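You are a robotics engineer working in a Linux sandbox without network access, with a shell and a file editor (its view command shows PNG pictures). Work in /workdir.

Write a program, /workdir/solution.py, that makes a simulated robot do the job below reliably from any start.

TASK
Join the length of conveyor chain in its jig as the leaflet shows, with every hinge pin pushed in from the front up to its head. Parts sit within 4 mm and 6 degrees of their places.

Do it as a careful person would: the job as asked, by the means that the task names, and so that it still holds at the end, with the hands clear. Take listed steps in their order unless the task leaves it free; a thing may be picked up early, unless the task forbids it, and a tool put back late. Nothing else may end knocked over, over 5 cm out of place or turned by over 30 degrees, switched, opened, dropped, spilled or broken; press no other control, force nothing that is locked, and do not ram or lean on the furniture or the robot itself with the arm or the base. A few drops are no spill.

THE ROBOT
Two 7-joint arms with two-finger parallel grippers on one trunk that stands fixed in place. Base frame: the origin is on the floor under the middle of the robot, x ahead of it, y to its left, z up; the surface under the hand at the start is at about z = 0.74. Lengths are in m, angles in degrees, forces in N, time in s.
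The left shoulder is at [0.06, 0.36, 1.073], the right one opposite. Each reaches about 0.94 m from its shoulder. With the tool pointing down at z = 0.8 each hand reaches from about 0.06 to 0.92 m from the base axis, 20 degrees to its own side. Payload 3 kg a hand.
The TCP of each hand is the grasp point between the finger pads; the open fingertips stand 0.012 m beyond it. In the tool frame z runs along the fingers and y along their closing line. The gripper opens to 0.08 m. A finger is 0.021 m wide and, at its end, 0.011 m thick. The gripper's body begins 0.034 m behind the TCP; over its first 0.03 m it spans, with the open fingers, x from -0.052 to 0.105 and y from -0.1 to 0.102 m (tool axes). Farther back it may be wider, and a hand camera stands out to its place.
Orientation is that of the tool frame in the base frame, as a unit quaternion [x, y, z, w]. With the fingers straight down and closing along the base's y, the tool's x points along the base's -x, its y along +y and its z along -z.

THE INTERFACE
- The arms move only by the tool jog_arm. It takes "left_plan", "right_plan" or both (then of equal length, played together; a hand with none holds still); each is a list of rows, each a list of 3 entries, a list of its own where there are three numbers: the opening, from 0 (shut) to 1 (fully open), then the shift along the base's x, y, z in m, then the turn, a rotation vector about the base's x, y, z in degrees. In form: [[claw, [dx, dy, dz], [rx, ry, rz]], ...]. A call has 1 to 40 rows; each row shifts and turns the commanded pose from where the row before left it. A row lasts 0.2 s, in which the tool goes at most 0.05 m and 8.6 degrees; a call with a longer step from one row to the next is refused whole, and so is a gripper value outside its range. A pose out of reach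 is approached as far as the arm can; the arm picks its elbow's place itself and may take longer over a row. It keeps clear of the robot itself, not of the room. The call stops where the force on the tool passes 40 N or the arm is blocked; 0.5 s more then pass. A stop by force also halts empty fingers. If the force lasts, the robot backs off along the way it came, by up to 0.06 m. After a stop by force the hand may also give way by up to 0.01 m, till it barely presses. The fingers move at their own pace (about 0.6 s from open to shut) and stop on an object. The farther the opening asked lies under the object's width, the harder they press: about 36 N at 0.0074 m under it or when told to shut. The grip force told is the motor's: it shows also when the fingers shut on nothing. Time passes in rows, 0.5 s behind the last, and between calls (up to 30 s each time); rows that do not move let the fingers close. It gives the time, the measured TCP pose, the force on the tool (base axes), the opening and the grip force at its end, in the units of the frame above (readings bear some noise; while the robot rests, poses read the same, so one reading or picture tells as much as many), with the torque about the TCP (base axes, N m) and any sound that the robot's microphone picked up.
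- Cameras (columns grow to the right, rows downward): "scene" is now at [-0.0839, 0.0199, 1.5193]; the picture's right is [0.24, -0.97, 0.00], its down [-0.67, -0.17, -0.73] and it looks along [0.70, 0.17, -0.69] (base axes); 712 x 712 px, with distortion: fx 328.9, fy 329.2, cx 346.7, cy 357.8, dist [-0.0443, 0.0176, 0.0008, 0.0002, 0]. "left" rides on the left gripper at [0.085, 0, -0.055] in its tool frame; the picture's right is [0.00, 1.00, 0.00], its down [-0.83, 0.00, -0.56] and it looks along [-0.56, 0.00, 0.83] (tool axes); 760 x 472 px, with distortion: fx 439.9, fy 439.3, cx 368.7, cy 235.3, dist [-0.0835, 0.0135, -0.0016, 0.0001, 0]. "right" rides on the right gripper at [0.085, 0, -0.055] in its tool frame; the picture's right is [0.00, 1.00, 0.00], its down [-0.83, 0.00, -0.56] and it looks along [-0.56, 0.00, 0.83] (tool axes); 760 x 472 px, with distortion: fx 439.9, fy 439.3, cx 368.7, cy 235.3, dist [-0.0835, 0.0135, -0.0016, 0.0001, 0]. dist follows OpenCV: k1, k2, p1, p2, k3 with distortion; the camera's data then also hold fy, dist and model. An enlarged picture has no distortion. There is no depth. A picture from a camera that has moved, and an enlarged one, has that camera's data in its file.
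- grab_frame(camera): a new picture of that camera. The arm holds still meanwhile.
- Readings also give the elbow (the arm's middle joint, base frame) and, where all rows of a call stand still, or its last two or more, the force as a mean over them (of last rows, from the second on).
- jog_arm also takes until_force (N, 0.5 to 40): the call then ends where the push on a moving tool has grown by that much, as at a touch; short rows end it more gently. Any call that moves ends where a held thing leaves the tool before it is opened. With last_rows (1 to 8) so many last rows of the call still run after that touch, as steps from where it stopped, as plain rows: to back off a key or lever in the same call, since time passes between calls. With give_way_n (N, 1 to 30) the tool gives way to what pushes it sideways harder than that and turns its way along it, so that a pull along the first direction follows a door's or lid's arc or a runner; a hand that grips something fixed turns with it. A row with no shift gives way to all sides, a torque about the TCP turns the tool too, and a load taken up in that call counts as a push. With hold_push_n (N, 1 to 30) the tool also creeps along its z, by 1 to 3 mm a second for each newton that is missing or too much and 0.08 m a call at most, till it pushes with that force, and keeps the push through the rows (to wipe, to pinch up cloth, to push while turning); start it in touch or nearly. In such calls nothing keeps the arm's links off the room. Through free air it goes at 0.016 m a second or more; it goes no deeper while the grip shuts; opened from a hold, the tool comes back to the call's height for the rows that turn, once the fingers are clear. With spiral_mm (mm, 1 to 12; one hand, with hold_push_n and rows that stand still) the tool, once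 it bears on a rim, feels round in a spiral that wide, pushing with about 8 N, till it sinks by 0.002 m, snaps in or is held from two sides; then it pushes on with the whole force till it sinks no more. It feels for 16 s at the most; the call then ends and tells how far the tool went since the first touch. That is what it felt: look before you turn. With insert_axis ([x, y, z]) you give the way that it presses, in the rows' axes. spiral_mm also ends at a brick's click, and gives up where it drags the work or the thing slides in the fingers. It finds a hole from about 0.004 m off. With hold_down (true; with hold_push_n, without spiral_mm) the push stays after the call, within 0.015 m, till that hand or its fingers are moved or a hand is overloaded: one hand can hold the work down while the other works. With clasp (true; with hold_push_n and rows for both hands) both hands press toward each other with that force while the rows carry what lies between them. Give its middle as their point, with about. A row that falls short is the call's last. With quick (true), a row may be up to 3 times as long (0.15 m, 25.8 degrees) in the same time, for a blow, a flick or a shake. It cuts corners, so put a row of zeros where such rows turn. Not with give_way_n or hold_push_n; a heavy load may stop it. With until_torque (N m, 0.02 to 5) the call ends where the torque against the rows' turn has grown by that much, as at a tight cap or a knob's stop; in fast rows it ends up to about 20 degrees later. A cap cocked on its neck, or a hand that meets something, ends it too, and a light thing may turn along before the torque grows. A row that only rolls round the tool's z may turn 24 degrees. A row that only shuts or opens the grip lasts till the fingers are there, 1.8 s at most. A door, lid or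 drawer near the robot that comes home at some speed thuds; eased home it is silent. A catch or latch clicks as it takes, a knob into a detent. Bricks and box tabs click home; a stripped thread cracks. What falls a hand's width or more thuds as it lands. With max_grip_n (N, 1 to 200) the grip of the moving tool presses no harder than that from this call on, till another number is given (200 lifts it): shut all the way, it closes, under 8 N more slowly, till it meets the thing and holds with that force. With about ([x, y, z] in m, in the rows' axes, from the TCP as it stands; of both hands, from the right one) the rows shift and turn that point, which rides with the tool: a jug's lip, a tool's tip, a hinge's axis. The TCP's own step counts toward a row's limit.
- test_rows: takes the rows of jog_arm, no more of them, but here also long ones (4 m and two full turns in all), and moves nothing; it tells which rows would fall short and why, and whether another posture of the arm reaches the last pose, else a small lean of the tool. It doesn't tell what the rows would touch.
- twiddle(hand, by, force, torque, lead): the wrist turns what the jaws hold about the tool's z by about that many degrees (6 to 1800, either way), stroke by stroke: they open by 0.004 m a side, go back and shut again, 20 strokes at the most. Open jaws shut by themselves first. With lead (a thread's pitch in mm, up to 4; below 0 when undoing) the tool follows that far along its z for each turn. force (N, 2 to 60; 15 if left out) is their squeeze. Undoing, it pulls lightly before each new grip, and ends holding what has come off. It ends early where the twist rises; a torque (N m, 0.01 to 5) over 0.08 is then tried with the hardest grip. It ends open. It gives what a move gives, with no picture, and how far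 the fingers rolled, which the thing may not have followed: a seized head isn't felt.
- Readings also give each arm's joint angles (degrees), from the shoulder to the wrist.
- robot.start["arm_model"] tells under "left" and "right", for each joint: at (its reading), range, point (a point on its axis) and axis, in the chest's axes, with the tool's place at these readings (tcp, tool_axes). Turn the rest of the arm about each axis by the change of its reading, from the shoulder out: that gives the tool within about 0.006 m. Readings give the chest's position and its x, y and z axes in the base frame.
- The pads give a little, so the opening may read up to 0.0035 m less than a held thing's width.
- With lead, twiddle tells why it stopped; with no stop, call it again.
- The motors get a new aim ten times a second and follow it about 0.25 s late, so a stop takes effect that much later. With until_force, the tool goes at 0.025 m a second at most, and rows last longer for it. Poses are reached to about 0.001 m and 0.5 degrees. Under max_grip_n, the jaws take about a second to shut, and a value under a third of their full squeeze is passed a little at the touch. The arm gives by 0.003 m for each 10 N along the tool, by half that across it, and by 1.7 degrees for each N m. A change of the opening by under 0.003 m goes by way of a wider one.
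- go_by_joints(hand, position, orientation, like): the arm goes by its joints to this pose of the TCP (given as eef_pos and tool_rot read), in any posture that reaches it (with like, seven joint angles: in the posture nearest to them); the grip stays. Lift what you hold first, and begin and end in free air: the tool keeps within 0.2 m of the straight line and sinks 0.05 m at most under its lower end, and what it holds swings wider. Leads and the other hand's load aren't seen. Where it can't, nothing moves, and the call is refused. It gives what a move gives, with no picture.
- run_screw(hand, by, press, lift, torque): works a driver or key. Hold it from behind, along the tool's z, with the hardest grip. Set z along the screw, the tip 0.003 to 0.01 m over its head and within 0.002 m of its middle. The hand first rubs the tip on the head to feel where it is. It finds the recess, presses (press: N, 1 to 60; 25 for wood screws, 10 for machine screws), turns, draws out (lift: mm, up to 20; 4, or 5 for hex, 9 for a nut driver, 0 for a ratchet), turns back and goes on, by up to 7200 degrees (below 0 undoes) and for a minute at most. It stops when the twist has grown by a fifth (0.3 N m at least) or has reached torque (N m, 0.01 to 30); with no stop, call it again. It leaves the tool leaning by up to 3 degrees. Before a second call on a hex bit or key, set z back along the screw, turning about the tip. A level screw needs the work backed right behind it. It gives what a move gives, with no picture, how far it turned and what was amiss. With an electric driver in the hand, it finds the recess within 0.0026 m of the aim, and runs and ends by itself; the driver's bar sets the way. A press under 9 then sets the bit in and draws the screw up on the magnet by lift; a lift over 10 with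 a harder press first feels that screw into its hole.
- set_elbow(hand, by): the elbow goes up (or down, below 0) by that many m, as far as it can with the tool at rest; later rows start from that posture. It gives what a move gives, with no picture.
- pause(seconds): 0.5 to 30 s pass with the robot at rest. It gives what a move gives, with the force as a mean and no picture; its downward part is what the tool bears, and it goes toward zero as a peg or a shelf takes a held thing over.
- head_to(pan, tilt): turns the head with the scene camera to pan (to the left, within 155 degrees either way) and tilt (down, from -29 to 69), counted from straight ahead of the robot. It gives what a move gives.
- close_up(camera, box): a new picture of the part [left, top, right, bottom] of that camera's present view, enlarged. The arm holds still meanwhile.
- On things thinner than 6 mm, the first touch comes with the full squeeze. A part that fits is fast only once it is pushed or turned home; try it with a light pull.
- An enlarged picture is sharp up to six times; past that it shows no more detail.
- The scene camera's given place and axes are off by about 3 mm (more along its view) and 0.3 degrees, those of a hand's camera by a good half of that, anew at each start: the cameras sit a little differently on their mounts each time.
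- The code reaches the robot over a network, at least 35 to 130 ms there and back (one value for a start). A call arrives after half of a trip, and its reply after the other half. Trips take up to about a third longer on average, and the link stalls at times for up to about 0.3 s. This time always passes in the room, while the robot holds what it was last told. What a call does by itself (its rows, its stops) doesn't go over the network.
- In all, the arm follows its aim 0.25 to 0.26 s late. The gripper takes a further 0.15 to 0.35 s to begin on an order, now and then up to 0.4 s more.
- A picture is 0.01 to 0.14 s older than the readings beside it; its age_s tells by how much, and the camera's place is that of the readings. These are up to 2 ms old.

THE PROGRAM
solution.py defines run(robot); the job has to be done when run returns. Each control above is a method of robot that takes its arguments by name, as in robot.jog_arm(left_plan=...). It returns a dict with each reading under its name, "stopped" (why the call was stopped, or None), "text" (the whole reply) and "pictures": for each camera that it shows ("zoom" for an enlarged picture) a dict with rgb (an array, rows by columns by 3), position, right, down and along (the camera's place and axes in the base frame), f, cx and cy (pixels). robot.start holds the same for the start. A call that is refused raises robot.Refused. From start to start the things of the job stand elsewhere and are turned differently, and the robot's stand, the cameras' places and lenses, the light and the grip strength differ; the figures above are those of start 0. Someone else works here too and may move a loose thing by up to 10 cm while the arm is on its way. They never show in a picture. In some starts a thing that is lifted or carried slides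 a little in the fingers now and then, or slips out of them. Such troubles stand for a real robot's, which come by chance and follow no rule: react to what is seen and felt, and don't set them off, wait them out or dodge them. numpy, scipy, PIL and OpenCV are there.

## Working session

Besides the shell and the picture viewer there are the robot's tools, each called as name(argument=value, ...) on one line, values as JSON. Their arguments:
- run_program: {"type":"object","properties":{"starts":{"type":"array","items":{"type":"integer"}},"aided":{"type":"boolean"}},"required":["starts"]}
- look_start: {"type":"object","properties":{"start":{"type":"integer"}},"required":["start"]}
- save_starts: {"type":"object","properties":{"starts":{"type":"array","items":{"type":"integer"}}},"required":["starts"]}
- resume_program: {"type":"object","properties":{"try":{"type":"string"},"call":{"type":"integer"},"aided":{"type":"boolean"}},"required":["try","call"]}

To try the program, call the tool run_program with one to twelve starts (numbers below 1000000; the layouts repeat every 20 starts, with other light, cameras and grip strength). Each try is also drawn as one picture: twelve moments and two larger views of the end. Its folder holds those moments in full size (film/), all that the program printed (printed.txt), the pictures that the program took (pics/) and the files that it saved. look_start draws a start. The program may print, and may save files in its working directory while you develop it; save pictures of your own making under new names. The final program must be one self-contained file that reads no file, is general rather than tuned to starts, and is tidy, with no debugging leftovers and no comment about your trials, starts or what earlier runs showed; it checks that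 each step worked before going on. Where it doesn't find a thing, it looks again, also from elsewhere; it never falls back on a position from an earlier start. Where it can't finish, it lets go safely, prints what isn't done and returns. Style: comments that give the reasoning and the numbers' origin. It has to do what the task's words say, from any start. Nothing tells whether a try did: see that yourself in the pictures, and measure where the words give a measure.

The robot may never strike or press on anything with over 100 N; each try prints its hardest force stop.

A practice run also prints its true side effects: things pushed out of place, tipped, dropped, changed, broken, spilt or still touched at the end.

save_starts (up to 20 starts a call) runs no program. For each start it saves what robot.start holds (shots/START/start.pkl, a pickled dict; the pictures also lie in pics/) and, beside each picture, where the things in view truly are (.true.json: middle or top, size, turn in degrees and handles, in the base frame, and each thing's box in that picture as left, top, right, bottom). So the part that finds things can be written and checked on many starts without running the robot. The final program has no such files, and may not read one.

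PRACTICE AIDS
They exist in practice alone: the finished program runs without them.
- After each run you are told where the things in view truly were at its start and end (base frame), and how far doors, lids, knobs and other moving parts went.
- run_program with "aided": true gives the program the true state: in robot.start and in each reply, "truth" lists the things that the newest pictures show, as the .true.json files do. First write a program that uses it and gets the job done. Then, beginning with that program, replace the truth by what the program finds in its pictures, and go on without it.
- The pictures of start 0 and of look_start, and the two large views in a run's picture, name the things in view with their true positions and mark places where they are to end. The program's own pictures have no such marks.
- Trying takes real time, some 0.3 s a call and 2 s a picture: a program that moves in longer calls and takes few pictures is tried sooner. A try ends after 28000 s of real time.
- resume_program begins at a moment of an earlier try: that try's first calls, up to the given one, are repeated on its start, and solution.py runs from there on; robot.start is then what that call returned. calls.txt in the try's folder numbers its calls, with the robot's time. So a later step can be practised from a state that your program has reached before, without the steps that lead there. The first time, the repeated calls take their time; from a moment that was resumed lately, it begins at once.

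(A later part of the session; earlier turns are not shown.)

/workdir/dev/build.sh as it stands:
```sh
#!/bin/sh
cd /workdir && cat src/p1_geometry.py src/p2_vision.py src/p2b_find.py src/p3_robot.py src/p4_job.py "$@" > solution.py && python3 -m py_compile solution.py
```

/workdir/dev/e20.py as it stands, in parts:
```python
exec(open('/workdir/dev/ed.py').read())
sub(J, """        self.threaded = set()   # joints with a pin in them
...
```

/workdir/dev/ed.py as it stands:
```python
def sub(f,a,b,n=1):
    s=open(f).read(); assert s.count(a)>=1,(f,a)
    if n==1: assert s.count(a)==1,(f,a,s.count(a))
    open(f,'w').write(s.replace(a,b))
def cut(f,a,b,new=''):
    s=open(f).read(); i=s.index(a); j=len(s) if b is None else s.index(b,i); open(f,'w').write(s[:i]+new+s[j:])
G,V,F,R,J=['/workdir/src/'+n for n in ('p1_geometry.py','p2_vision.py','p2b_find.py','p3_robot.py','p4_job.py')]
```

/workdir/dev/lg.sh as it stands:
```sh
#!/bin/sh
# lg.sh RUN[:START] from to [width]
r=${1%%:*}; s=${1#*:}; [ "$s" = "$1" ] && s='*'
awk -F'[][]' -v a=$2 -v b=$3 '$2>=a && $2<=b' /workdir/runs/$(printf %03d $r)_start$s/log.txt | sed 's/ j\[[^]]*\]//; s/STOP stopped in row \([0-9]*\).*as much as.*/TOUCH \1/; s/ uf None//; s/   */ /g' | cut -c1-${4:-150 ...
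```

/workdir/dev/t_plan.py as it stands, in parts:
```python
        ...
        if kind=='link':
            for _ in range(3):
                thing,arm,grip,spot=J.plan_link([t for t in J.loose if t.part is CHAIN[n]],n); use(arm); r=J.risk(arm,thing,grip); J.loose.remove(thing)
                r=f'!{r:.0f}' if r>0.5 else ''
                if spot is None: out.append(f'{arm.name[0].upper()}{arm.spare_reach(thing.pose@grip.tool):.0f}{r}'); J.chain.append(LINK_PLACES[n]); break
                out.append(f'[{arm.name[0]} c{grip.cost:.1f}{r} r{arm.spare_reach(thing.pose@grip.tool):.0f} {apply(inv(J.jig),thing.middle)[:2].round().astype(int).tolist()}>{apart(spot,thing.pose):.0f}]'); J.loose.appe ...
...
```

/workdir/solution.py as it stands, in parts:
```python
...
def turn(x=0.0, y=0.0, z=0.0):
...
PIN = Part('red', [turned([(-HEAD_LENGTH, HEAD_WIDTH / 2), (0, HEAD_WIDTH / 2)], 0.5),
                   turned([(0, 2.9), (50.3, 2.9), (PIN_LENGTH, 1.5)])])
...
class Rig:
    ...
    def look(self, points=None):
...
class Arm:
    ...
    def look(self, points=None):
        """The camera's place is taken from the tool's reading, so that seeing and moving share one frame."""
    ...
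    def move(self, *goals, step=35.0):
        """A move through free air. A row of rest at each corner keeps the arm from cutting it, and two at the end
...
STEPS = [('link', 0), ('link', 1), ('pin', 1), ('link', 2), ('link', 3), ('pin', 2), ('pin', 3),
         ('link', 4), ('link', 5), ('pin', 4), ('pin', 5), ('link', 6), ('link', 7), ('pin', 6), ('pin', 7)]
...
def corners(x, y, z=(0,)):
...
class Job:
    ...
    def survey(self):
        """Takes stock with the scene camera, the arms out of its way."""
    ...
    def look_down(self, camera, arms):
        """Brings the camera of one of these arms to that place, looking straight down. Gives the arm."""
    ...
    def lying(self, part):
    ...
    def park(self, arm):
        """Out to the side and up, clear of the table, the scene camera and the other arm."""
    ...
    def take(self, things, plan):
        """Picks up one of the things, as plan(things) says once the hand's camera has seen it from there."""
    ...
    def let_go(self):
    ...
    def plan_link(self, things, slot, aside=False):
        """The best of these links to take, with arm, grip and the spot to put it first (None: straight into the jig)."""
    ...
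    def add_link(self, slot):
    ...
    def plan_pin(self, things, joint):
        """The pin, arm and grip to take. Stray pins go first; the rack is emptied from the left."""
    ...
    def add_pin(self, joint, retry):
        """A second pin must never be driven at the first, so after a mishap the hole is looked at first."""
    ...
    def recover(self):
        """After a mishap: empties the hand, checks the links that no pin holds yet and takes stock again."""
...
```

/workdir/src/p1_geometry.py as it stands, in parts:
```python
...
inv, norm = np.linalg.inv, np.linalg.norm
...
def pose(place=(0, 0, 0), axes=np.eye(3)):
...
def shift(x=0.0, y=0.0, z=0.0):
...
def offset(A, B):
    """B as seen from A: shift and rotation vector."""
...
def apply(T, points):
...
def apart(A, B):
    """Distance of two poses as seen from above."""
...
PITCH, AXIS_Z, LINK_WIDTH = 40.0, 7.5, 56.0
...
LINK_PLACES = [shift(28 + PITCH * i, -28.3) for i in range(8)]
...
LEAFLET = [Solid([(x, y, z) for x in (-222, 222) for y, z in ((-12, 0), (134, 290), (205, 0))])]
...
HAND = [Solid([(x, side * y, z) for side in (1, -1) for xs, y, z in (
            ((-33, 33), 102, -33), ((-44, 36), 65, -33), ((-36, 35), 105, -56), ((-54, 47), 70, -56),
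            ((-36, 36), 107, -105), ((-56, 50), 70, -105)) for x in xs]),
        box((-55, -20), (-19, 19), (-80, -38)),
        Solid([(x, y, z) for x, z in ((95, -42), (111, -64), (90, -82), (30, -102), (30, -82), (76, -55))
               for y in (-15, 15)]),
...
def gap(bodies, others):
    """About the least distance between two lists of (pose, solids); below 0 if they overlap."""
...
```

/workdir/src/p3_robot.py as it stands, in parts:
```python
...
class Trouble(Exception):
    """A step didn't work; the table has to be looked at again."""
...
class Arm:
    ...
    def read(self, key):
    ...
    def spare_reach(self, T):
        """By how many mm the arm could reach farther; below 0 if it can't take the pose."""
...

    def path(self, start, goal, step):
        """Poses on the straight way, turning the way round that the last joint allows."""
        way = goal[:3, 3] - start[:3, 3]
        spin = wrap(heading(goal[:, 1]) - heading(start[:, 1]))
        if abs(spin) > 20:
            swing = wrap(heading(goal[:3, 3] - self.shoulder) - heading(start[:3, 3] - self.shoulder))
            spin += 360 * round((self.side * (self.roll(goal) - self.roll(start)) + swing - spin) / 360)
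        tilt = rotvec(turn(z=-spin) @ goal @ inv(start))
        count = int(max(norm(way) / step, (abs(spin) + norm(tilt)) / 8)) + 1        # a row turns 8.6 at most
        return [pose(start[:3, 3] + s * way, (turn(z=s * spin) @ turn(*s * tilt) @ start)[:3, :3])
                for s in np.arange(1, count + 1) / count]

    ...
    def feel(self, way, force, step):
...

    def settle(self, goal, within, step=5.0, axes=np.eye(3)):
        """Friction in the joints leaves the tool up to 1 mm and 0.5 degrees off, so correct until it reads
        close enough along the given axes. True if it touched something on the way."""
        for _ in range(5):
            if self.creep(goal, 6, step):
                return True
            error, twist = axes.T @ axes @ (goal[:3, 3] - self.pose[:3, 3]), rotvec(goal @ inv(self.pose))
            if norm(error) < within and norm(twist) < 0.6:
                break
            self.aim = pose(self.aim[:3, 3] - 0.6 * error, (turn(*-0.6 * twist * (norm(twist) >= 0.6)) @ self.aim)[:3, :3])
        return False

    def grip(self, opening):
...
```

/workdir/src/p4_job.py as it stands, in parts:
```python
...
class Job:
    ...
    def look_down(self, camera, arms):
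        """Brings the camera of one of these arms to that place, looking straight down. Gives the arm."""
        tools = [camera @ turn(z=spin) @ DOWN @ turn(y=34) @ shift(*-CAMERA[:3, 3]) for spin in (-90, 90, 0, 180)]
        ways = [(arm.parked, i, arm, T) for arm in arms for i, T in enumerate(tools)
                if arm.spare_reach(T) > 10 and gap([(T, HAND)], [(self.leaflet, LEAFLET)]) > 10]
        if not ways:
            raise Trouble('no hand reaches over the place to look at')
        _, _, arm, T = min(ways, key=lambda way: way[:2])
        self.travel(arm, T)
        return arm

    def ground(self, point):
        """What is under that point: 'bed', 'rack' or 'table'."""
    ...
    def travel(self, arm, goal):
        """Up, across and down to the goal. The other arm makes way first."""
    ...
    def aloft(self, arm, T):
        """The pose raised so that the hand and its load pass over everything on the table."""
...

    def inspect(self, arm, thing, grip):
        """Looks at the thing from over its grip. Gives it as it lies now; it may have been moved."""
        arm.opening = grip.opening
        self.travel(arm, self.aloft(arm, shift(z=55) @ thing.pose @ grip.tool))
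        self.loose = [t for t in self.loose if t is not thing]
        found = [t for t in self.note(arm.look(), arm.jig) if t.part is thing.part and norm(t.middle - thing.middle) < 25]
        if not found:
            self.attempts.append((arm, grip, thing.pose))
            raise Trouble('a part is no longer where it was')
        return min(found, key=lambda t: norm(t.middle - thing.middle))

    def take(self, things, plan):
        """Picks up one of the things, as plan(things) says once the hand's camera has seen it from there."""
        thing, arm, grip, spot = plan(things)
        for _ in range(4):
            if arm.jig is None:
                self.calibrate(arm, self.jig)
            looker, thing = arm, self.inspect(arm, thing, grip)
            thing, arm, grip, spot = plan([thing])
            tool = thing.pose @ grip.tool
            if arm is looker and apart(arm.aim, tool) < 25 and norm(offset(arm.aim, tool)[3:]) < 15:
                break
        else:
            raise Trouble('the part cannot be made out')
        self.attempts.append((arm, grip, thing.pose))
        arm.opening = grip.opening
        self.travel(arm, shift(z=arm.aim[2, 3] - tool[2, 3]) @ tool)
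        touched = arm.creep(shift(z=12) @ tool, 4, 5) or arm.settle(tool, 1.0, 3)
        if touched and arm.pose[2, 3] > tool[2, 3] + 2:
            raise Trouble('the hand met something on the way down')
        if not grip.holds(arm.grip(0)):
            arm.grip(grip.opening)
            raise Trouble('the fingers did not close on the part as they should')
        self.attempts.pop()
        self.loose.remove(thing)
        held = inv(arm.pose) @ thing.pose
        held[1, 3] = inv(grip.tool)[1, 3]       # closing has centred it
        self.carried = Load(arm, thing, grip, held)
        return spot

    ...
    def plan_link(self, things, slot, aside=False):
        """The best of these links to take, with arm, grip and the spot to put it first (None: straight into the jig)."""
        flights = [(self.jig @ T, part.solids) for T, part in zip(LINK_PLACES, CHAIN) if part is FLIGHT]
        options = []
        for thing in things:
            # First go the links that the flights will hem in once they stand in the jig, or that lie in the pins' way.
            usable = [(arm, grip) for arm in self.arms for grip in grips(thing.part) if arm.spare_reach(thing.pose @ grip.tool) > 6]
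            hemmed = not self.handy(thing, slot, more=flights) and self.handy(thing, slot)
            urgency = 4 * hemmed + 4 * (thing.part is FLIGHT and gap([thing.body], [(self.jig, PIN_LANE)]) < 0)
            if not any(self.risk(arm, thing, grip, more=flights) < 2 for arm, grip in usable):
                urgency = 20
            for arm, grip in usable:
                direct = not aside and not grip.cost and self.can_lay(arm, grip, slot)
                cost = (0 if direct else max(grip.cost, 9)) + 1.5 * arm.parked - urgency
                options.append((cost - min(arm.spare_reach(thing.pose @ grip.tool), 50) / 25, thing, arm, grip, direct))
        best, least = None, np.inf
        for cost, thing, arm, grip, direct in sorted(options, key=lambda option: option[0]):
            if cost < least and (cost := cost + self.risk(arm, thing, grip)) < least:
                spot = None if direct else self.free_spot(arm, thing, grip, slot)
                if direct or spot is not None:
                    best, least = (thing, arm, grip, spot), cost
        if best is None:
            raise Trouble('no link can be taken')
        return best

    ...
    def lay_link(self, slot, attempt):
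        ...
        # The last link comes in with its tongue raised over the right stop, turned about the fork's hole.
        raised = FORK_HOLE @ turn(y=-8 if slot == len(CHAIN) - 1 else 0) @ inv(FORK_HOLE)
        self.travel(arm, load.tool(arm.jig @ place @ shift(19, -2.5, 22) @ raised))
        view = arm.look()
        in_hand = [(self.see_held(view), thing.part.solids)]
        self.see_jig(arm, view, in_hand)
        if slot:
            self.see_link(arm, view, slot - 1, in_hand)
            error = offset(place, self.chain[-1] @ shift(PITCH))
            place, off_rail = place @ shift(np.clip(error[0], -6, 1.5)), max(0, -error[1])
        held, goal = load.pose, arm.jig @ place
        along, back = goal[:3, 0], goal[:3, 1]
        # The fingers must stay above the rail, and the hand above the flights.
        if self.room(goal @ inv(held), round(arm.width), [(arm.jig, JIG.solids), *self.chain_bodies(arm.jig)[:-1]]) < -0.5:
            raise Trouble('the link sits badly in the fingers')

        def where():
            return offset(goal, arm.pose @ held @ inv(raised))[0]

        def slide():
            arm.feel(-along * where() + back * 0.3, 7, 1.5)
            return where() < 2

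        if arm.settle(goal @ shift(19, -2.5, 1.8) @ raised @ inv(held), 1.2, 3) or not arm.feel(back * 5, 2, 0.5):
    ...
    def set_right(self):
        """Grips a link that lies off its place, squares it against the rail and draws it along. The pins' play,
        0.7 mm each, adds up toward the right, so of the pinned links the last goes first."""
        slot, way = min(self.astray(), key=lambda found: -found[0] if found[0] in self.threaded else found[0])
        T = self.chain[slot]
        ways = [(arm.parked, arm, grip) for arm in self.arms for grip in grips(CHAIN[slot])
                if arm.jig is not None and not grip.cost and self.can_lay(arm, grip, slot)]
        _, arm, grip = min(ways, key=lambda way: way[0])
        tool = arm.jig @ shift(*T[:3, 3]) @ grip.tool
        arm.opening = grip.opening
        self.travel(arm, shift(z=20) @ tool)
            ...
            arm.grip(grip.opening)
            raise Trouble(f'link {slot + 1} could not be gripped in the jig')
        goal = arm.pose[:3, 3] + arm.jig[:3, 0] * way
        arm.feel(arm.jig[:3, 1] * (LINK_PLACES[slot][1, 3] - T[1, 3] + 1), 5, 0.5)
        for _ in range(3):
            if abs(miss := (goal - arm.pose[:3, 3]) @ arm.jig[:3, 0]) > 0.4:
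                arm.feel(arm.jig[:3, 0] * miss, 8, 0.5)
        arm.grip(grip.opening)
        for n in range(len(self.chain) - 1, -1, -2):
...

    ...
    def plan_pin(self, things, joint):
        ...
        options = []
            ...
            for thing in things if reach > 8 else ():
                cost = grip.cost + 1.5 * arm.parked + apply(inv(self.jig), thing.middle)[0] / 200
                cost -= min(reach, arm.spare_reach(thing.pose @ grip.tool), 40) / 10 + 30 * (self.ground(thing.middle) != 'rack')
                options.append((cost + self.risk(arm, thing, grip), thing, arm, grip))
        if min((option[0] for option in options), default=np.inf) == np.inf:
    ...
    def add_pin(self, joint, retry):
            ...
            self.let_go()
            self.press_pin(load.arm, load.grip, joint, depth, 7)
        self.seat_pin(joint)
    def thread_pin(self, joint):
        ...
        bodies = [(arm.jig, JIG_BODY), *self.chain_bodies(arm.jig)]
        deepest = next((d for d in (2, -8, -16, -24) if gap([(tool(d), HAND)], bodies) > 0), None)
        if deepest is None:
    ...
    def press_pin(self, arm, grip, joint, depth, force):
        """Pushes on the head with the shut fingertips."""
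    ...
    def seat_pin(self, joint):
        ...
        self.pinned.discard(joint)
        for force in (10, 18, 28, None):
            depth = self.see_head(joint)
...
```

```bash
cd /workdir && dev/lg.sh 20:63 206 240 130 | grep -v "see_jig" | cut -c1-125 | head -80; python3 dev/ov.py 20:63 2 0.8 216 227
```

```text
[206] t405 l rows 25 d[-200.3 -455.9 52.8] -> [580.1 -39.3 814.9] F[ 0.3 -0.2 -0.5] w54.7 
[207] see_held fit white match 0.87 off [ 0.56 0.08 -2.08 0.17 0.2 -0.08]
[207] held [ 0.19 0.09 -2.86 0.32 0.03 -0.14]
[207] see_link fit white match 0.77 off [-0.72 0.43 -0.6 -0.04 -0.03 -0.17]
[207] link 3 at [ 0.8 0.05 0.15 -0.22] 
[208] t408 l rows 7 d[ 0.4 -0.2 -18.1] uf 6 -> [583.7 -38. 794.3] F[-0.9 -0.4 -0.7] w54.7 
[209] t410 l rows 10 d[ 5. -0. 0.] uf 2 -> [585.4 -38.5 793.9] F[1. 0.4 1. ] w54.7 TOUCH 5
[210] t410 l rows 1 d[ 0.4 -0. 0. ] uf 7 -> [585.4 -38.5 793.9] F[0. 0.5 0. ] w54.7 
[211] t414 l rows 13 d[ 0.3 18.9 0. ] uf 7 -> [584.3 -17.6 795.1] F[ 0.1 -1.5 -0.8] w54.7 
[212] t415 l rows 4 d[-0. -1.6 -0. ] uf 5 -> [585. -19.9 794.2] F[-0.6 -0.8 0.3] w54.7 
[213] t417 l rows 10 d[ 0. 0. -4.5] uf 2 -> [585.2 -20.4 792.2] F[ 1.3 0.4 -0.1] w54.7 TOUCH 8
[214] t419 l rows 1 d[0. 0. 0.] -> [585.2 -20.4 792.2] F[ 0.3 -0.3 -1.3] w67.7 
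[215] t420 l rows 4 d[ 0. 0. 60.] -> [587. -20.2 852.3] F[0.1 0.6 0.4] w67.7 
[216] see_link fit white match 0.79 off [-1.45 -0.85 -0.07 -0.02 0.03 0.25]
[216] link 3 at [-0.66 -0.79 0.08 0.03] 
[216] see_link fit white match 0.72 off [ 1.54 -0.29 0.23 -0.02 -0.52 0.5 ]
[216] see_link best_fit white match 0.74 off [ 0.08 -0. -0.01 -0.01 -0.31 0.02]
[216] link 4 at [ 1.62 -0.29 0.22 0.52] 
[216] gaps {0: 0.0, 1: 0.1, 2: 0.3, 3: 0.5, 4: 2.3}
[216] SET_RIGHT
[217] t423 l rows 4 d[ -1.4 0.8 -42.8] -> [583.9 -19. 808.6] F[ 0.6 -0.7 0.2] w67.7 
[218] t425 l rows 7 d[ 0. 0. -20.] uf 6 -> [583.7 -19.9 788.9] F[ 0.2 -0.7 -0.4] w67.7 
[219] t426 l rows 1 d[ 0.6 -0.4 0.3] uf 6 -> [584.7 -19.8 789.3] F[ 0.6 -0.2 -0.8] w67.7 
[220] t428 l rows 1 d[0. 0. 0.] -> [584.7 -20.3 789.1] F[-0.9 -0.6 1.1] w54.8 
[221] t429 l rows 3 d[ 1.3 -0. 0. ] uf 5 -> [585.4 -19.2 789.1] F[-3. -0.8 1.8] w54.8 
[222] t430 l rows 3 d[0. 1.2 0. ] uf 8 -> [585.4 -19.2 789.1] F[-3.1 -0.5 0.7] w54.8 
[223] t431 l rows 3 d[0. 1.2 0. ] uf 8 -> [585.4 -16.1 789.4] F[ 1. -0.6 -0.1] w54.8 
[224] t432 l rows 4 d[-0. -1.9 -0. ] uf 8 -> [584.2 -19.2 788.9] F[ 0.4 0.1 -0.6] w54.8 
[225] t434 l rows 1 d[0. 0. 0.] -> [584.3 -19.2 788.9] F[0.3 0.1 0.4] w67.7 
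[226] t439 l rows 21 d[-67.9 21.4 62.7] -> [518.5 1.2 850.9] F[-0.1 0. 0.1] w67.7 
[227] see_link fit white match 0.81 off [-0.83 -0.08 0.17 0.1 0.18 0.42]
[227] link 3 at [-1.49 -0.88 0.25 0.45] 
[227] see_link fit white match 0.79 off [-0.82 -0.89 0.11 0. -0.05 -0.18]
[227] link 4 at [ 0.81 -1.19 0.32 0.34] 
[227] gaps {0: 0.0, 1: 0.1, 2: 0.3, 3: 0.5, 4: 2.3}
[228] t441 l rows 5 d[ 0.2 80. 0. ] -> [519.1 80.8 850.5] F[ 0.6 -0.2 0. ] w67.7 
[229] see_link fit blue match 0.67 off [-0.61 0.14 0.12 0.2 0.32 -0.12]
[229] see_link best_fit blue match 0.68 off [-0.02 0.01 -0.12 0.01 0.01 -0.05]
[229] link 1 at [-0.49 -0.12 0.26 0.54] 
[229] see_link fit white match 0.54 off [ 0.83 -0.04 -0.35 -0.1 -0.04 0.2 ]
[229] see_link best_fit white match 0.85 off [-2.83 0.07 -0.41 0.09 -0.03 0.11]
[229] link 2 at [-0.96 -0.43 0.19 0.38] 
[229] see_link fit white match 0.72 off [-0.25 0.1 -0.05 -0.1 -0.22 -0.15]
[229] see_link best_fit white match 0.72 off [ 0.02 -0.02 -0.01 -0.07 -0.15 -0.03]
[229] link 3 at [-1.72 -0.79 0.18 0.28] 
[229] gaps {0: 0.0, 1: 0.1, 2: -0.5, 3: -0.8, 4: 2.3}
[230] t446 l rows 5 d[ 0.2 80. 0. ] -> [520.2 162.2 853. ] F[ 0. -0.2 -0.7] w67.7 
[231] see_link fit white match 0.86 off [-0.57 0.24 -0.3 0. -0.18 0.81]
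[231] link 0 at [-0.34 -0.36 0.41 0.13] 
[231] see_link fit blue match 0.73 off [-0.57 -0.08 -0.06 0.17 0.32 -0.29]
[231] see_link best_fit blue match 0.72 off [-0.13 -0.05 0.14 -0.05 0.03 -0.21]
[231] link 1 at [-1.19 -0.25 0.34 0.04] 
[231] gaps {0: 0.0, 1: -0.9, 2: -0.5, 3: -0.8, 4: 2.3}
[231] SET_RIGHT
[232] t453 l rows 20 d[ 66.1 -180.7 -42.6] -> [584.8 -19.1 809.6] F[-0.7 -0.2 -0.8] w67.7 
[233] t455 l rows 7 d[ 0. 0. -20.] uf 6 -> [584.7 -18.8 789.7] F[-0.5 -0.1 -0.3] w67.7 
[234] t457 l rows 1 d[0. 0. 0.] -> [584.6 -18.8 789.5] F[ 0.3 -0.1 -0.4] w54.9 
[235] t458 l rows 5 d[ 2.2 -0. 0. ] uf 5 -> [585.5 -18.9 789.6] F[-3.3 0.8 0.1] w54.9 
[236] t460 l rows 5 d[0. 2.4 0. ] uf 8 -> [585.6 -17.5 789.4] F[-2.4 -1.2 2.1] w54.9 
[237] t461 l rows 3 d[0. 1. 0.] uf 8 -> [585.6 -17. 789.4] F[-4.3 -2.3 2.3] w54.9 
[238] t462 l rows 2 d[0. 0.5 0. ] uf 8 -> [585.7 -17. 789.4] F[-5. 0. 3.3] w54.9 
[239] t464 l rows 1 d[0. 0. 0.] -> [585.6 -16.8 789.6] F[-0.5 0.5 1. ] w67.8 
[240] t469 l rows 21 d[-68.7 16.8 62.5] -> [517.2 2.9 850.6] F[-1.2 0.5 -0.2] w67.8 
```

View /workdir/dev/a.png

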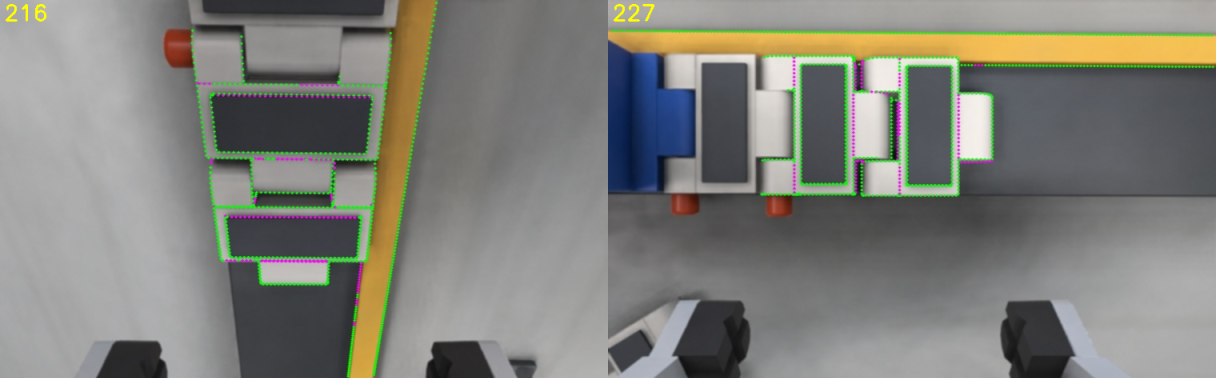

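```bash
cd /workdir && dev/lg.sh 20:72 281 316 170 | grep -v "see_jig\|see_link\|gaps\|link . at"; grep -n "SEARCH" runs/020_start72/log.txt; grep -h "no longer" -B6 runs/020_start6[46]/log.txt | grep -v " rows " | cut -c1-250
```

```text
[281] see_head fit red match 0.86 off [-0.11 0.7 -0. 0. 0. 0. ]
[281] head -0.2
[281] ADD_LINK 6
[281] plan [ 701. -418. 749.] right cost 15.0 open 50 risk 1.0 reach 144 [ 766. -351.]
[282] t602 r rows 34 d[248.4 8.3 -13. ] -> [ 694.9 -421.5 841. ] F[-0.1 0.3 0.1] w49.5 
[283] noted [('w', 701, -418, 749, -163, 0.73)]
[283] plan [ 701. -418. 749.] right cost 15.0 open 50 risk 1.3 reach 145 [ 766. -351.]
[284] t609 r rows 3 d[-0. -0.5 0. ] -> [ 694.9 -422.2 841.2] F[-0.1 -1.3 0.5] w49.5 
[285] t612 r rows 15 d[ 0. 0. -70.2] uf 4 -> [ 695.5 -423.4 770.2] F[ 0.9 -0.1 0.5] w49.5 
[286] t614 r rows 5 d[ 0. 0. -12.] uf 6 -> [ 693.9 -423.1 757.6] F[ 0.3 -0.9 -0.4] w49.5 
[287] t615 r rows 1 d[-0.1 0.7 -0.5] uf 6 -> [ 693.9 -421.8 756.5] F[-0.9 0.3 -0.3] w49.5 
[288] t616 r rows 1 d[0. 0. 0.] -> [ 694. -421.9 756.4] F[ 0.4 -0.3 -0.2] w38.2 
[288] PUT_DOWN
[289] t625 r rows 40 d[54.6 92. 84.6] -> [ 746.7 -333.7 841.9] F[ 0.2 -0.1 -0.1] w0.1 STOP stopped in row 40 (right hand): the held thing left the tool; the commanded pos
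[289] TROUBLE in put_down the right arm stopped: stopped in row 40 (right hand): the held thing left the tool; the commanded pose is now the measured one
[289] RECOVER
[289] SURVEY
[290] t628 r rows 11 d[-146.9 -5.6 231. ] -> [ 597.4 -339.2 1070.7] F[ 0.1 -1.1 0.2] w0.1 
[291] t634 r SWING -> [ 110.1 -776.8 1072.9] like [-83, 10, 0, 115, 0, 60, 0] 
[292] noted [('w', 733, -349, 747, 65, 0.69), ('w', 911, -306, 750, 132, 0.66)]
[293] noted [('w', 734, -349, 746, 65, 0.68)]
[293] ADD_LINK 6
[293] plan [ 734. -349. 746.] right cost 22.0 open 80 risk 0.0 reach 123 [ 731. -386.]
[294] t643 r SWING -> [ 600.4 -354. 1072.8] like [1, 10, 0, 115, 0, 60, -125] 
[295] t646 r rows 12 d[ 131.9 1.1 -235.3] -> [ 732.4 -351.9 837.7] F[ 0.6 -1.5 0.4] w80.2 
[296] noted [('w', 732, -349, 749, 65, 0.65)]
[296] plan [ 732. -349. 749.] right cost 12.0 open 50 risk 0.0 reach 121 [ 766. -351.]
[297] t650 r rows 10 d[ 2.9 10.8 -0.2] -> [ 733.7 -342.7 836.1] F[0.1 0.1 0.9] w49.9 
[298] noted [('w', 732, -349, 749, 65, 0.74)]
[298] plan [ 732. -349. 749.] right cost 12.0 open 50 risk 0.0 reach 120 [ 766. -351.]
[299] t652 r rows 3 d[0.2 0.2 0. ] -> [ 734.8 -341.8 836.2] F[-0.2 0.2 0.1] w49.9 
[300] t655 r rows 14 d[ 0. 0. -69.3] uf 4 -> [ 735.3 -342.3 769.1] F[-0.1 1.2 0.7] w49.9 
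[301] t657 r rows 5 d[ 0. 0. -12.] uf 6 -> [ 734.7 -342.4 757. ] F[ 0.4 -0.6 0.1] w49.9 
[302] t658 r rows 1 d[ 0.4 0.3 -0.6] uf 6 -> [ 734.9 -342.4 755.8] F[ 0.1 -1. -0.5] w49.9 
[303] t660 r rows 1 d[0. 0. 0.] -> [ 735.4 -342.6 755.8] F[-0.2 0.1 0.1] w38.1 
[303] PUT_DOWN
[304] t664 r rows 22 d[ 38.1 -11.1 24.4] -> [ 773.7 -353.3 780.4] F[-0.2 0.5 -0.5] w38.1 
[305] t666 r rows 6 d[ 0. 0. -17.] uf 2 -> [ 773.3 -352.3 763.8] F[ 0.1 -0.4 -0.7] w38.1 
[306] t670 r rows 21 d[ 0. 0. -14.] uf 2 -> [ 774.2 -352.1 755.9] F[-1. 0. 0.] w38.1 TOUCH 15
[307] t671 r rows 1 d[0. 0. 0.] -> [ 774.2 -353.1 756. ] F[ 0. -0.7 -0.1] w50.3 
[307] plan [ 766. -351. 748.] right cost 0 open 68 risk 0.0 reach 91 None
[308] t677 r rows 23 d[-7.3 2.2 81.2] -> [ 766.8 -350.3 837.1] F[0.4 0.3 0.4] w68.3 
[309] noted [('w', 768, -349, 748, -15, 0.77)]
[309] plan [ 768. -349. 748.] right cost 0 open 68 risk 0.0 reach 88 None
[310] t678 r rows 3 d[1.9 1.6 0. ] -> [ 768.6 -349.3 837.2] F[ 0.1 -0.1 0.4] w68.3 
[311] t682 r rows 14 d[ 0. 0. -66.1] uf 4 -> [ 768.2 -348.7 772.2] F[-0.1 0.2 0.1] w68.3 
[312] t683 r rows 5 d[ 0. 0. -12.] uf 6 -> [ 768.3 -349.7 760.7] F[-0.3 1. 0.6] w68.3 
[313] t684 r rows 1 d[-0.1 0.3 -1. ] uf 6 -> [ 768. -348.6 759.6] F[ 0.3 -0.1 0.7] w68.3 
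[314] t686 r rows 1 d[0. 0. 0.] -> [ 768.1 -348.5 759.7] F[ 1. -0.2 -0.7] w54.7 
[314] LAY_LINK 6 0
[315] t692 r rows 25 d[-332.3 -181.8 52.9] -> [ 436.4 -527.3 811.7] F[ 0.8 -0.6 -0.1] w54.7 
[316] see_held fit white match 0.91 off [-0.16 -0.05 0.19 0.04 0. 0. ]
[316] held [ 0.11 -0.05 -0.55 -0.08 -0.2 -0.24]
653:[372] SEARCH
[94]    link 2 at [ 1.6  -0.    0.07 -0.17] 
[94]    gaps {0: 0.0, 1: 0.1, 2: -0.1}
[94] ADD_LINK 3
[94]  plan [485.  49. 749.] right cost 0 open 68 risk 0.0 reach 205 None
[96]  noted [('w', 470, 187, 748, -120, 0.71), ('w', 474, 111, 748, -157, 0.57)]
[96] TROUBLE in add_link a part is no longer where it was
--
[35]    link 0 at [ 0.1   0.06  0.32 -0.05] 
[35]    gaps {0: 0.0}
[35] ADD_LINK 1
[35]  plan [445. -94. 761.] left cost 0 open 68 risk 0.0 reach 200 None
[37]  noted [('b', 445, -27, 762, -143, 0.62)]
[37] TROUBLE in add_link a part is no longer where it was
```

```bash
cd /workdir && cat > dev/e21.py <<'EOF'
exec(open('/workdir/dev/ed.py').read())
sub(R, """    def settle(self""", """    def inch(self, way, left, force):
        \"\"\"Goes that way till left() mm are used up. The joints stick and then slip by up to 2 mm, so the first step
        ends short; going back after an overshoot would leave behind whatever was pushed along.\"\"\"
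        for short in (1.5, 0.3, 0.3, 0.3):
            if left() > short + 0.3 and self.feel(way * (left() - short), force, 0.5):
                break

    def settle(self""")
sub(R, """    def path(self""", """    def over(self, T):
        \"\"\"Whether the hand is already about over that pose, and turned like it.\"\"\"
        return apart(self.aim, T) < 25 and norm(offset(self.aim, T)[3:]) < 15

    def path(self""")
sub(J, """        arm.opening = grip.opening
        self.travel(arm, self.aloft(arm, shift(z=55) @ thing.pose @ grip.tool))
""", """        arm.opening = grip.opening
        self.attempts.append((arm, grip, thing.pose))
        self.travel(arm, self.aloft(arm, shift(z=55) @ thing.pose @ grip.tool))
""")
sub(J, """            self.attempts.append((arm, grip, thing.pose))
            raise Trouble('a part is no longer where it was')
""", """            raise Trouble('a part is no longer where it was')
        self.attempts.pop()
""")
sub(J, "if arm is looker and apart(arm.aim, tool) < 25 and norm(offset(arm.aim, tool)[3:]) < 15:", "if arm is looker and arm.over(tool):")
sub(J, """                cost = (0 if direct else max(grip.cost, 9)) + 1.5 * arm.parked - urgency
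                options.append((cost - min(arm.spare_reach(thing.pose @ grip.tool), 50) / 25, thing, arm, grip, direct))
""", """                cost = (0 if direct else max(grip.cost, 9)) + self.bother(arm, thing.pose @ grip.tool) - urgency
                options.append((cost, thing, arm, grip, direct))
""")
sub(J, """    def inspect(self""", """    def bother(self, arm, tool):
        \"\"\"The cost of getting there: an arm near the end of its reach may fall short, and changing arms or grips takes time.\"\"\"
        return max(0, 80 - arm.spare_reach(tool)) / 20 + 1.5 * arm.parked - 3 * (arm.over(tool) and not arm.parked)

    def inspect(self""")
sub(J, """                cost = grip.cost + 1.5 * arm.parked + apply(inv(self.jig), thing.middle)[0] / 200
                cost -= min(reach, arm.spare_reach(thing.pose @ grip.tool), 40) / 10 + 30 * (self.ground(thing.middle) != 'rack')
""", """                cost = grip.cost + self.bother(arm, thing.pose @ grip.tool) + apply(inv(self.jig), thing.middle)[0] / 200
                cost -= min(reach, 40) / 10 + 30 * (self.ground(thing.middle) != 'rack')
""")
sub(J, """        ways = [(arm.parked, i, arm, T) for arm in arms for i, T in enumerate(tools)
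                if arm.spare_reach(T) > 10 and gap([(T, HAND)], [(self.leaflet, LEAFLET)]) > 10]
""", """        ways = [(arm.spare_reach(T) < 50, arm.parked, i, arm, T) for arm in arms for i, T in enumerate(tools)
                if arm.spare_reach(T) > 10 and gap([(T, HAND)], [(self.leaflet, LEAFLET)]) > 10]
""")
sub(J, "_, _, arm, T = min(ways, key=lambda way: way[:2])", "*_, arm, T = min(ways, key=lambda way: way[:3])")
sub(J, """            error = offset(place, self.chain[-1] @ shift(PITCH))
            place, off_rail = place @ shift(np.clip(error[0], -6, 1.5)), max(0, -error[1])
""", """            x, y = offset(place, self.chain[-1] @ shift(PITCH))[:2]
            # Up to its neighbour, but as much toward its own place as the pin's play allows.
            place, off_rail = place @ shift(np.clip(x - np.clip(x, -0.5, 0.5), -6, 2)), max(0, -y)
""")
sub(J, """            arm.feel(-along * where() + back * 0.3, 7, 1.5)
            return where() < 2
""", """            arm.feel(-along * (where() - 2) + back * 0.3, 7, 1.5)
            return where() < 4
""")
sub(J, """        for _ in range(3):
            if abs(where()) > 0.5:
                arm.feel(-along * where() * 0.8, 5, 0.5)
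""", """        arm.inch(-along, where, 6)
""")
sub(J, """        goal = arm.pose[:3, 3] + arm.jig[:3, 0] * way
        arm.feel(arm.jig[:3, 1] * (LINK_PLACES[slot][1, 3] - T[1, 3] + 1), 5, 0.5)
        for _ in range(3):
            if abs(miss := (goal - arm.pose[:3, 3]) @ arm.jig[:3, 0]) > 0.4:
                arm.feel(arm.jig[:3, 0] * miss, 8, 0.5)
""", """        along = arm.jig[:3, 0] * np.sign(way)
        goal = arm.pose[:3, 3] + along * abs(way)
        arm.inch(along, lambda: (goal - arm.pose[:3, 3]) @ along, 8)
        arm.feel(arm.jig[:3, 1] * (LINK_PLACES[slot][1, 3] - T[1, 3] + 1), 5, 0.5)
""")
sub(J, "Grips a link that lies off its place, squares it against the rail and draws it along.", "Grips a link that lies off its place, draws it along and squares it against the rail.")
sub(J, """        deepest = next((d for d in (2, -8, -16, -24)""", """        # Short of home: fingers that touch the link would drag the chain along as they open.
        deepest = next((d for d in (-3, -8, -16, -24)""")
sub(J, "self.press_pin(load.arm, load.grip, joint, depth, 7)", "self.press_pin(load.arm, load.grip, joint, depth, 9)")
sub(J, "for force in (10, 18, 28, None):", "for force in (12, 18, 28, None):")
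EOF
python3 dev/e21.py && dev/build.sh dev/dbg.py dev/hooks.py && cat dev/t_plan.py && dev/lg.sh 20:72 369 393 200 | grep -v " rows "
```

```text
exec(open('/workdir/dev/core.py').read())
import time
lay=pickle.load(open('/workdir/dev/layouts.pkl','rb'))
class FakeRobot:
    def __init__(s,n): s.start=pickle.load(open(f'/workdir/shots/{n%20}/start.pkl','rb'))
def setup(s):
    jig,lf,tr=lay[s]; J=Job(FakeRobot(s)); J.jig=upright(jig)
    pins=np.array([t['centre'] for t in tr if 'pin' in t['name']])*1000
    # the rack stands at a fixed place from the jig: use it to take out the scene camera's bias
    c=apply(inv(J.jig),pins.mean(0)); C=J.jig@shift(c[0]-RACK[0],c[1]-RACK[1],c[2]+7)@inv(J.jig)
    J.jig=C@J.jig; J.leaflet=C@lf; J.leaflet[2,3]=740
    for t in tr:
        c=np.array(t['centre'])*1000
        if 'link' in t['name']: J.loose.append(Thing(PLAIN if 'plain' in t['name'] else FLIGHT, shift(c[0],c[1],740)@turn(z=t['yaw'])))
        elif 'pin' in t['name']: J.loose.append(Thing(PIN, shift(*c)@turn(z=t['yaw'])@shift(y=-23)))
    J.seen=[t.middle[:2] for t in J.loose]
    pins=[apply(inv(J.jig),t.middle) for t in J.loose if t.part is PIN]
    (left, _, _), (right, _, _), y = np.min(pins, 0), np.max(pins, 0), np.median(pins, 0)[1]
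    J.rack=[box((left - 20, max(right, left + 180) + 20), (y - 16, y + 36), (-BED_HEIGHT, -3))]
    for a in J.arms: a.parked=True; a.jig=J.jig
    return J
RACK=(418.5,90)
if __name__=='__main__':
  for s in [int(a)+20 for a in sys.argv[1:]] or range(20,40):
    t0=time.time(); J=setup(s)
    def use(arm):
        for a in J.arms: a.parked=a is not arm
    out=[]
    try:
      for kind,n in STEPS:
        if kind=='link':
            for _ in range(3):
                thing,arm,grip,spot=J.plan_link([t for t in J.loose if t.part is CHAIN[n]],n); use(arm); r=J.risk(arm,thing,grip); J.loose.remove(thing)
                r=f'!{r:.0f}' if r>0.5 else ''
                if spot is None: out.append(f'{arm.name[0].upper()}{arm.spare_reach(thing.pose@grip.tool):.0f}{r}'); J.chain.append(LINK_PLACES[n]); break
                out.append(f'[{arm.name[0]} c{grip.cost:.1f}{r} r{arm.spare_reach(thing.pose@grip.tool):.0f} {apply(inv(J.jig),thing.middle)[:2].round().astype(int).tolist()}>{apart(spot,thing.pose):.0f}]'); J.loose.append(Thing(thing.part,spot))
        else:
            b=[t for t in J.loose if t.part is FLIGHT and min(J.room(T,17,[t.body]) for T in J.pin_way(n,grips(PIN)[0]))<8]
            if b: out.append('BLOCK')
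            t,arm,grip,_=J.plan_pin([t for t in J.loose if t.part is PIN],n); use(arm); r=J.risk(arm,t,grip)
            out.append('p'+arm.name[0]+(f'{grip.cost}' if grip.cost else '')+(f'!{r:.0f}' if r>0.5 else '')); J.loose.remove(t)
    except Trouble as e: out.append(str(e)+str([(t.middle.round(),round(heading(t.pose[:,0]))) for t in J.loose if t.part is CHAIN[n]]))
    print(s-20,' '.join(out),round(time.time()-t0,1),flush=True)
[370] t808 r SWING -> [ 110.6 -777. 1073.2] like [-83, 10, 0, 115, 0, 60, 0] 
[371] noted []
[372] noted []
[372] SEARCH
[373] t815 l SWING -> [ 309.4 -119.2 1072.8] like [63, 10, 0, 115, 0, 60, -163] 
[375] noted []
[377] t827 l SWING -> [ 434.6 550.7 1073. ] like [-27, 10, 0, 115, 0, 60, 0] 
[378] t830 r SWING -> [ 554.7 -484.6 1072.1] like [-14, 10, 0, 115, 0, 60, -149] 
[380] noted []
[382] noted []
[384] noted []
[387] noted [('r', 364, -772, 763, -135, 0.97), ('r', 384, -751, 763, -135, 0.97)]
[387] plan [ 384. -751. 763.] right cost 0.0 open 17 risk 0.3 reach 320 None
[389] noted [('r', 363, -772, 763, -135, 0.91), ('r', 384, -752, 763, -135, 0.9)]
[389] plan [ 384. -752. 763.] right cost 0.0 open 17 risk 0.5 reach 320 None
[393] THREAD_PIN 6
```

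```bash
cd /workdir && cat dev/core.py && cat > dev/exp7.py <<'EOF'

# ---- experiment: let go of parts over the jig and keep pictures of where they end ----
def run(robot):
    J = Job(robot); J.survey()
    rng = np.random.default_rng(int(abs(J.jig[0, 3] * 1000)) % 100000)
    for kind, n in STEPS[:5]:
        for _ in range(3):
            try:
                J.add_link(n) if kind == 'link' else J.add_pin(n, False); break
            except Trouble as e:
                print(e); J.recover()
    out = []
    xs = list(rng.permutation([30, 120, 215, 310]))
    todo = [t for t in J.loose if t.part is not PIN]
    for k in range(7):
        try:
            if k < 4:
                part = todo[k].part
                thing = min(J.lying(part), key=lambda t: norm(t.middle - todo[k].middle))
                J.take([thing], lambda things: J.plan_link(things, 4))
                x, y = xs[k] + rng.uniform(-10, 10), rng.choice([rng.uniform(-85, -50), rng.uniform(-50, 0), rng.uniform(0, 35)])
            else:
                part = PIN
                J.take([t for t in J.lying(PIN) if J.ground(t.middle) == 'rack'], lambda things: J.plan_pin(things, 3))
                x, y = (75, 170, 265)[k - 4] + rng.uniform(-20, 20), rng.uniform(-90, 40)
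            load = J.carried; arm = load.arm
            for _ in range(50):
                T = J.jig @ shift(x, y, -25) @ turn(z=rng.uniform(0, 360))
                if arm.spare_reach(J.aloft(arm, load.tool(T))) > 20: break
            tool = shift(z=25 * (k > 3)) @ J.aloft(arm, load.tool(T))
            if k: 
                arm.move(shift(z=130) @ arm.aim)
                arm.move(shift(z=60) @ tool)
                arm.move(tool)
            else: J.travel(arm, tool)
            J.let_go(); arm.move(shift(z=70) @ arm.aim); arm.grip(80)
            views = []
            for dx, dy in ((0, -30), (-40, 40), (50, 10)):
                a = J.look_down(J.jig @ shift(x + dx, y + dy, 240), [arm])
                v = a.look(apply(J.jig @ shift(x, y), corners((-130, 130), (-130, 130), (-30, 20))))
                views.append((v.picture, v.pose, a.pose, round(a.width)))
            out.append(dict(part=part.colour, drop=(x, y), jig=arm.jig, chain=list(J.chain), views=views, truth=J.rig.readings.get('truth'),
                            loose=[(t.part.colour, t.pose) for t in J.loose], leaflet=J.leaflet, table=J.table))
        except Trouble as e:
            print(k, e)
            if J.carried: J.let_go()
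    pickle.dump(out, open('drops.pkl', 'wb'))
    for arm in J.arms: J.park(arm)
EOF
cp solution.py dev/solution_021.py; dev/build.sh dev/dbg.py dev/hooks.py dev/exp7.py
```

```text
import sys,glob
exec(''.join(open(f).read() for f in sorted(glob.glob('/workdir/src/p[1-9]*.py')))+open('/workdir/dev/dbg.py').read())
sys.path.insert(0,'/workdir/dev')
from sheet import sheet
def snap(start,n):
    d=pickle.load(open(glob.glob(f'/workdir/runs/00[56]_start{start}/snap{n:03d}.pkl')[0],'rb')); return d
def truth(start):
    out=[]
    import json
    seen=[]
    for n in range(1,7):
        for t in snap(start,n)['truth'] or []:
            k=(t['name'],tuple(t['centre']))
            if k not in seen: seen.append(k); out.append(t)
    return out
import json,os
def rundir(run):
    r=str(run).split(':'); return glob.glob(f'/workdir/runs/{int(r[0]):03d}_start'+(r[1] if len(r)>1 else '*'))[0]
def pic(run,call):
    d=rundir(run)
    calls=[int(l.split()[0]) for l in open(d+'/calls.txt') if 'close_up' in l]
    zoom=sorted(glob.glob(d+'/pics/*_zoom.png'),key=lambda f:int(os.path.basename(f).split('_')[0]))
    f=dict(zip(calls[::-1],zoom[::-1]))[call]
    p=json.load(open(f[:-3]+'json')); p['rgb']=cv2.imread(f)[:,:,::-1]; return p
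def show(ims,cols=2,scale=1.0): sheet(ims,cols,'/workdir/dev/a.png',scale)
if os.path.exists('/workdir/dev/a.png'): os.remove('/workdir/dev/a.png')
def hand(run,call,cam=(0,0,0,0,0,0),width=80):
    p=pic(run,call); tool=camera_pose(p)@inv(CAMERA)
    return View(p,tool@CAMERA@nudge(cam),[(tool,fingers(width,1.5))]),tool
```

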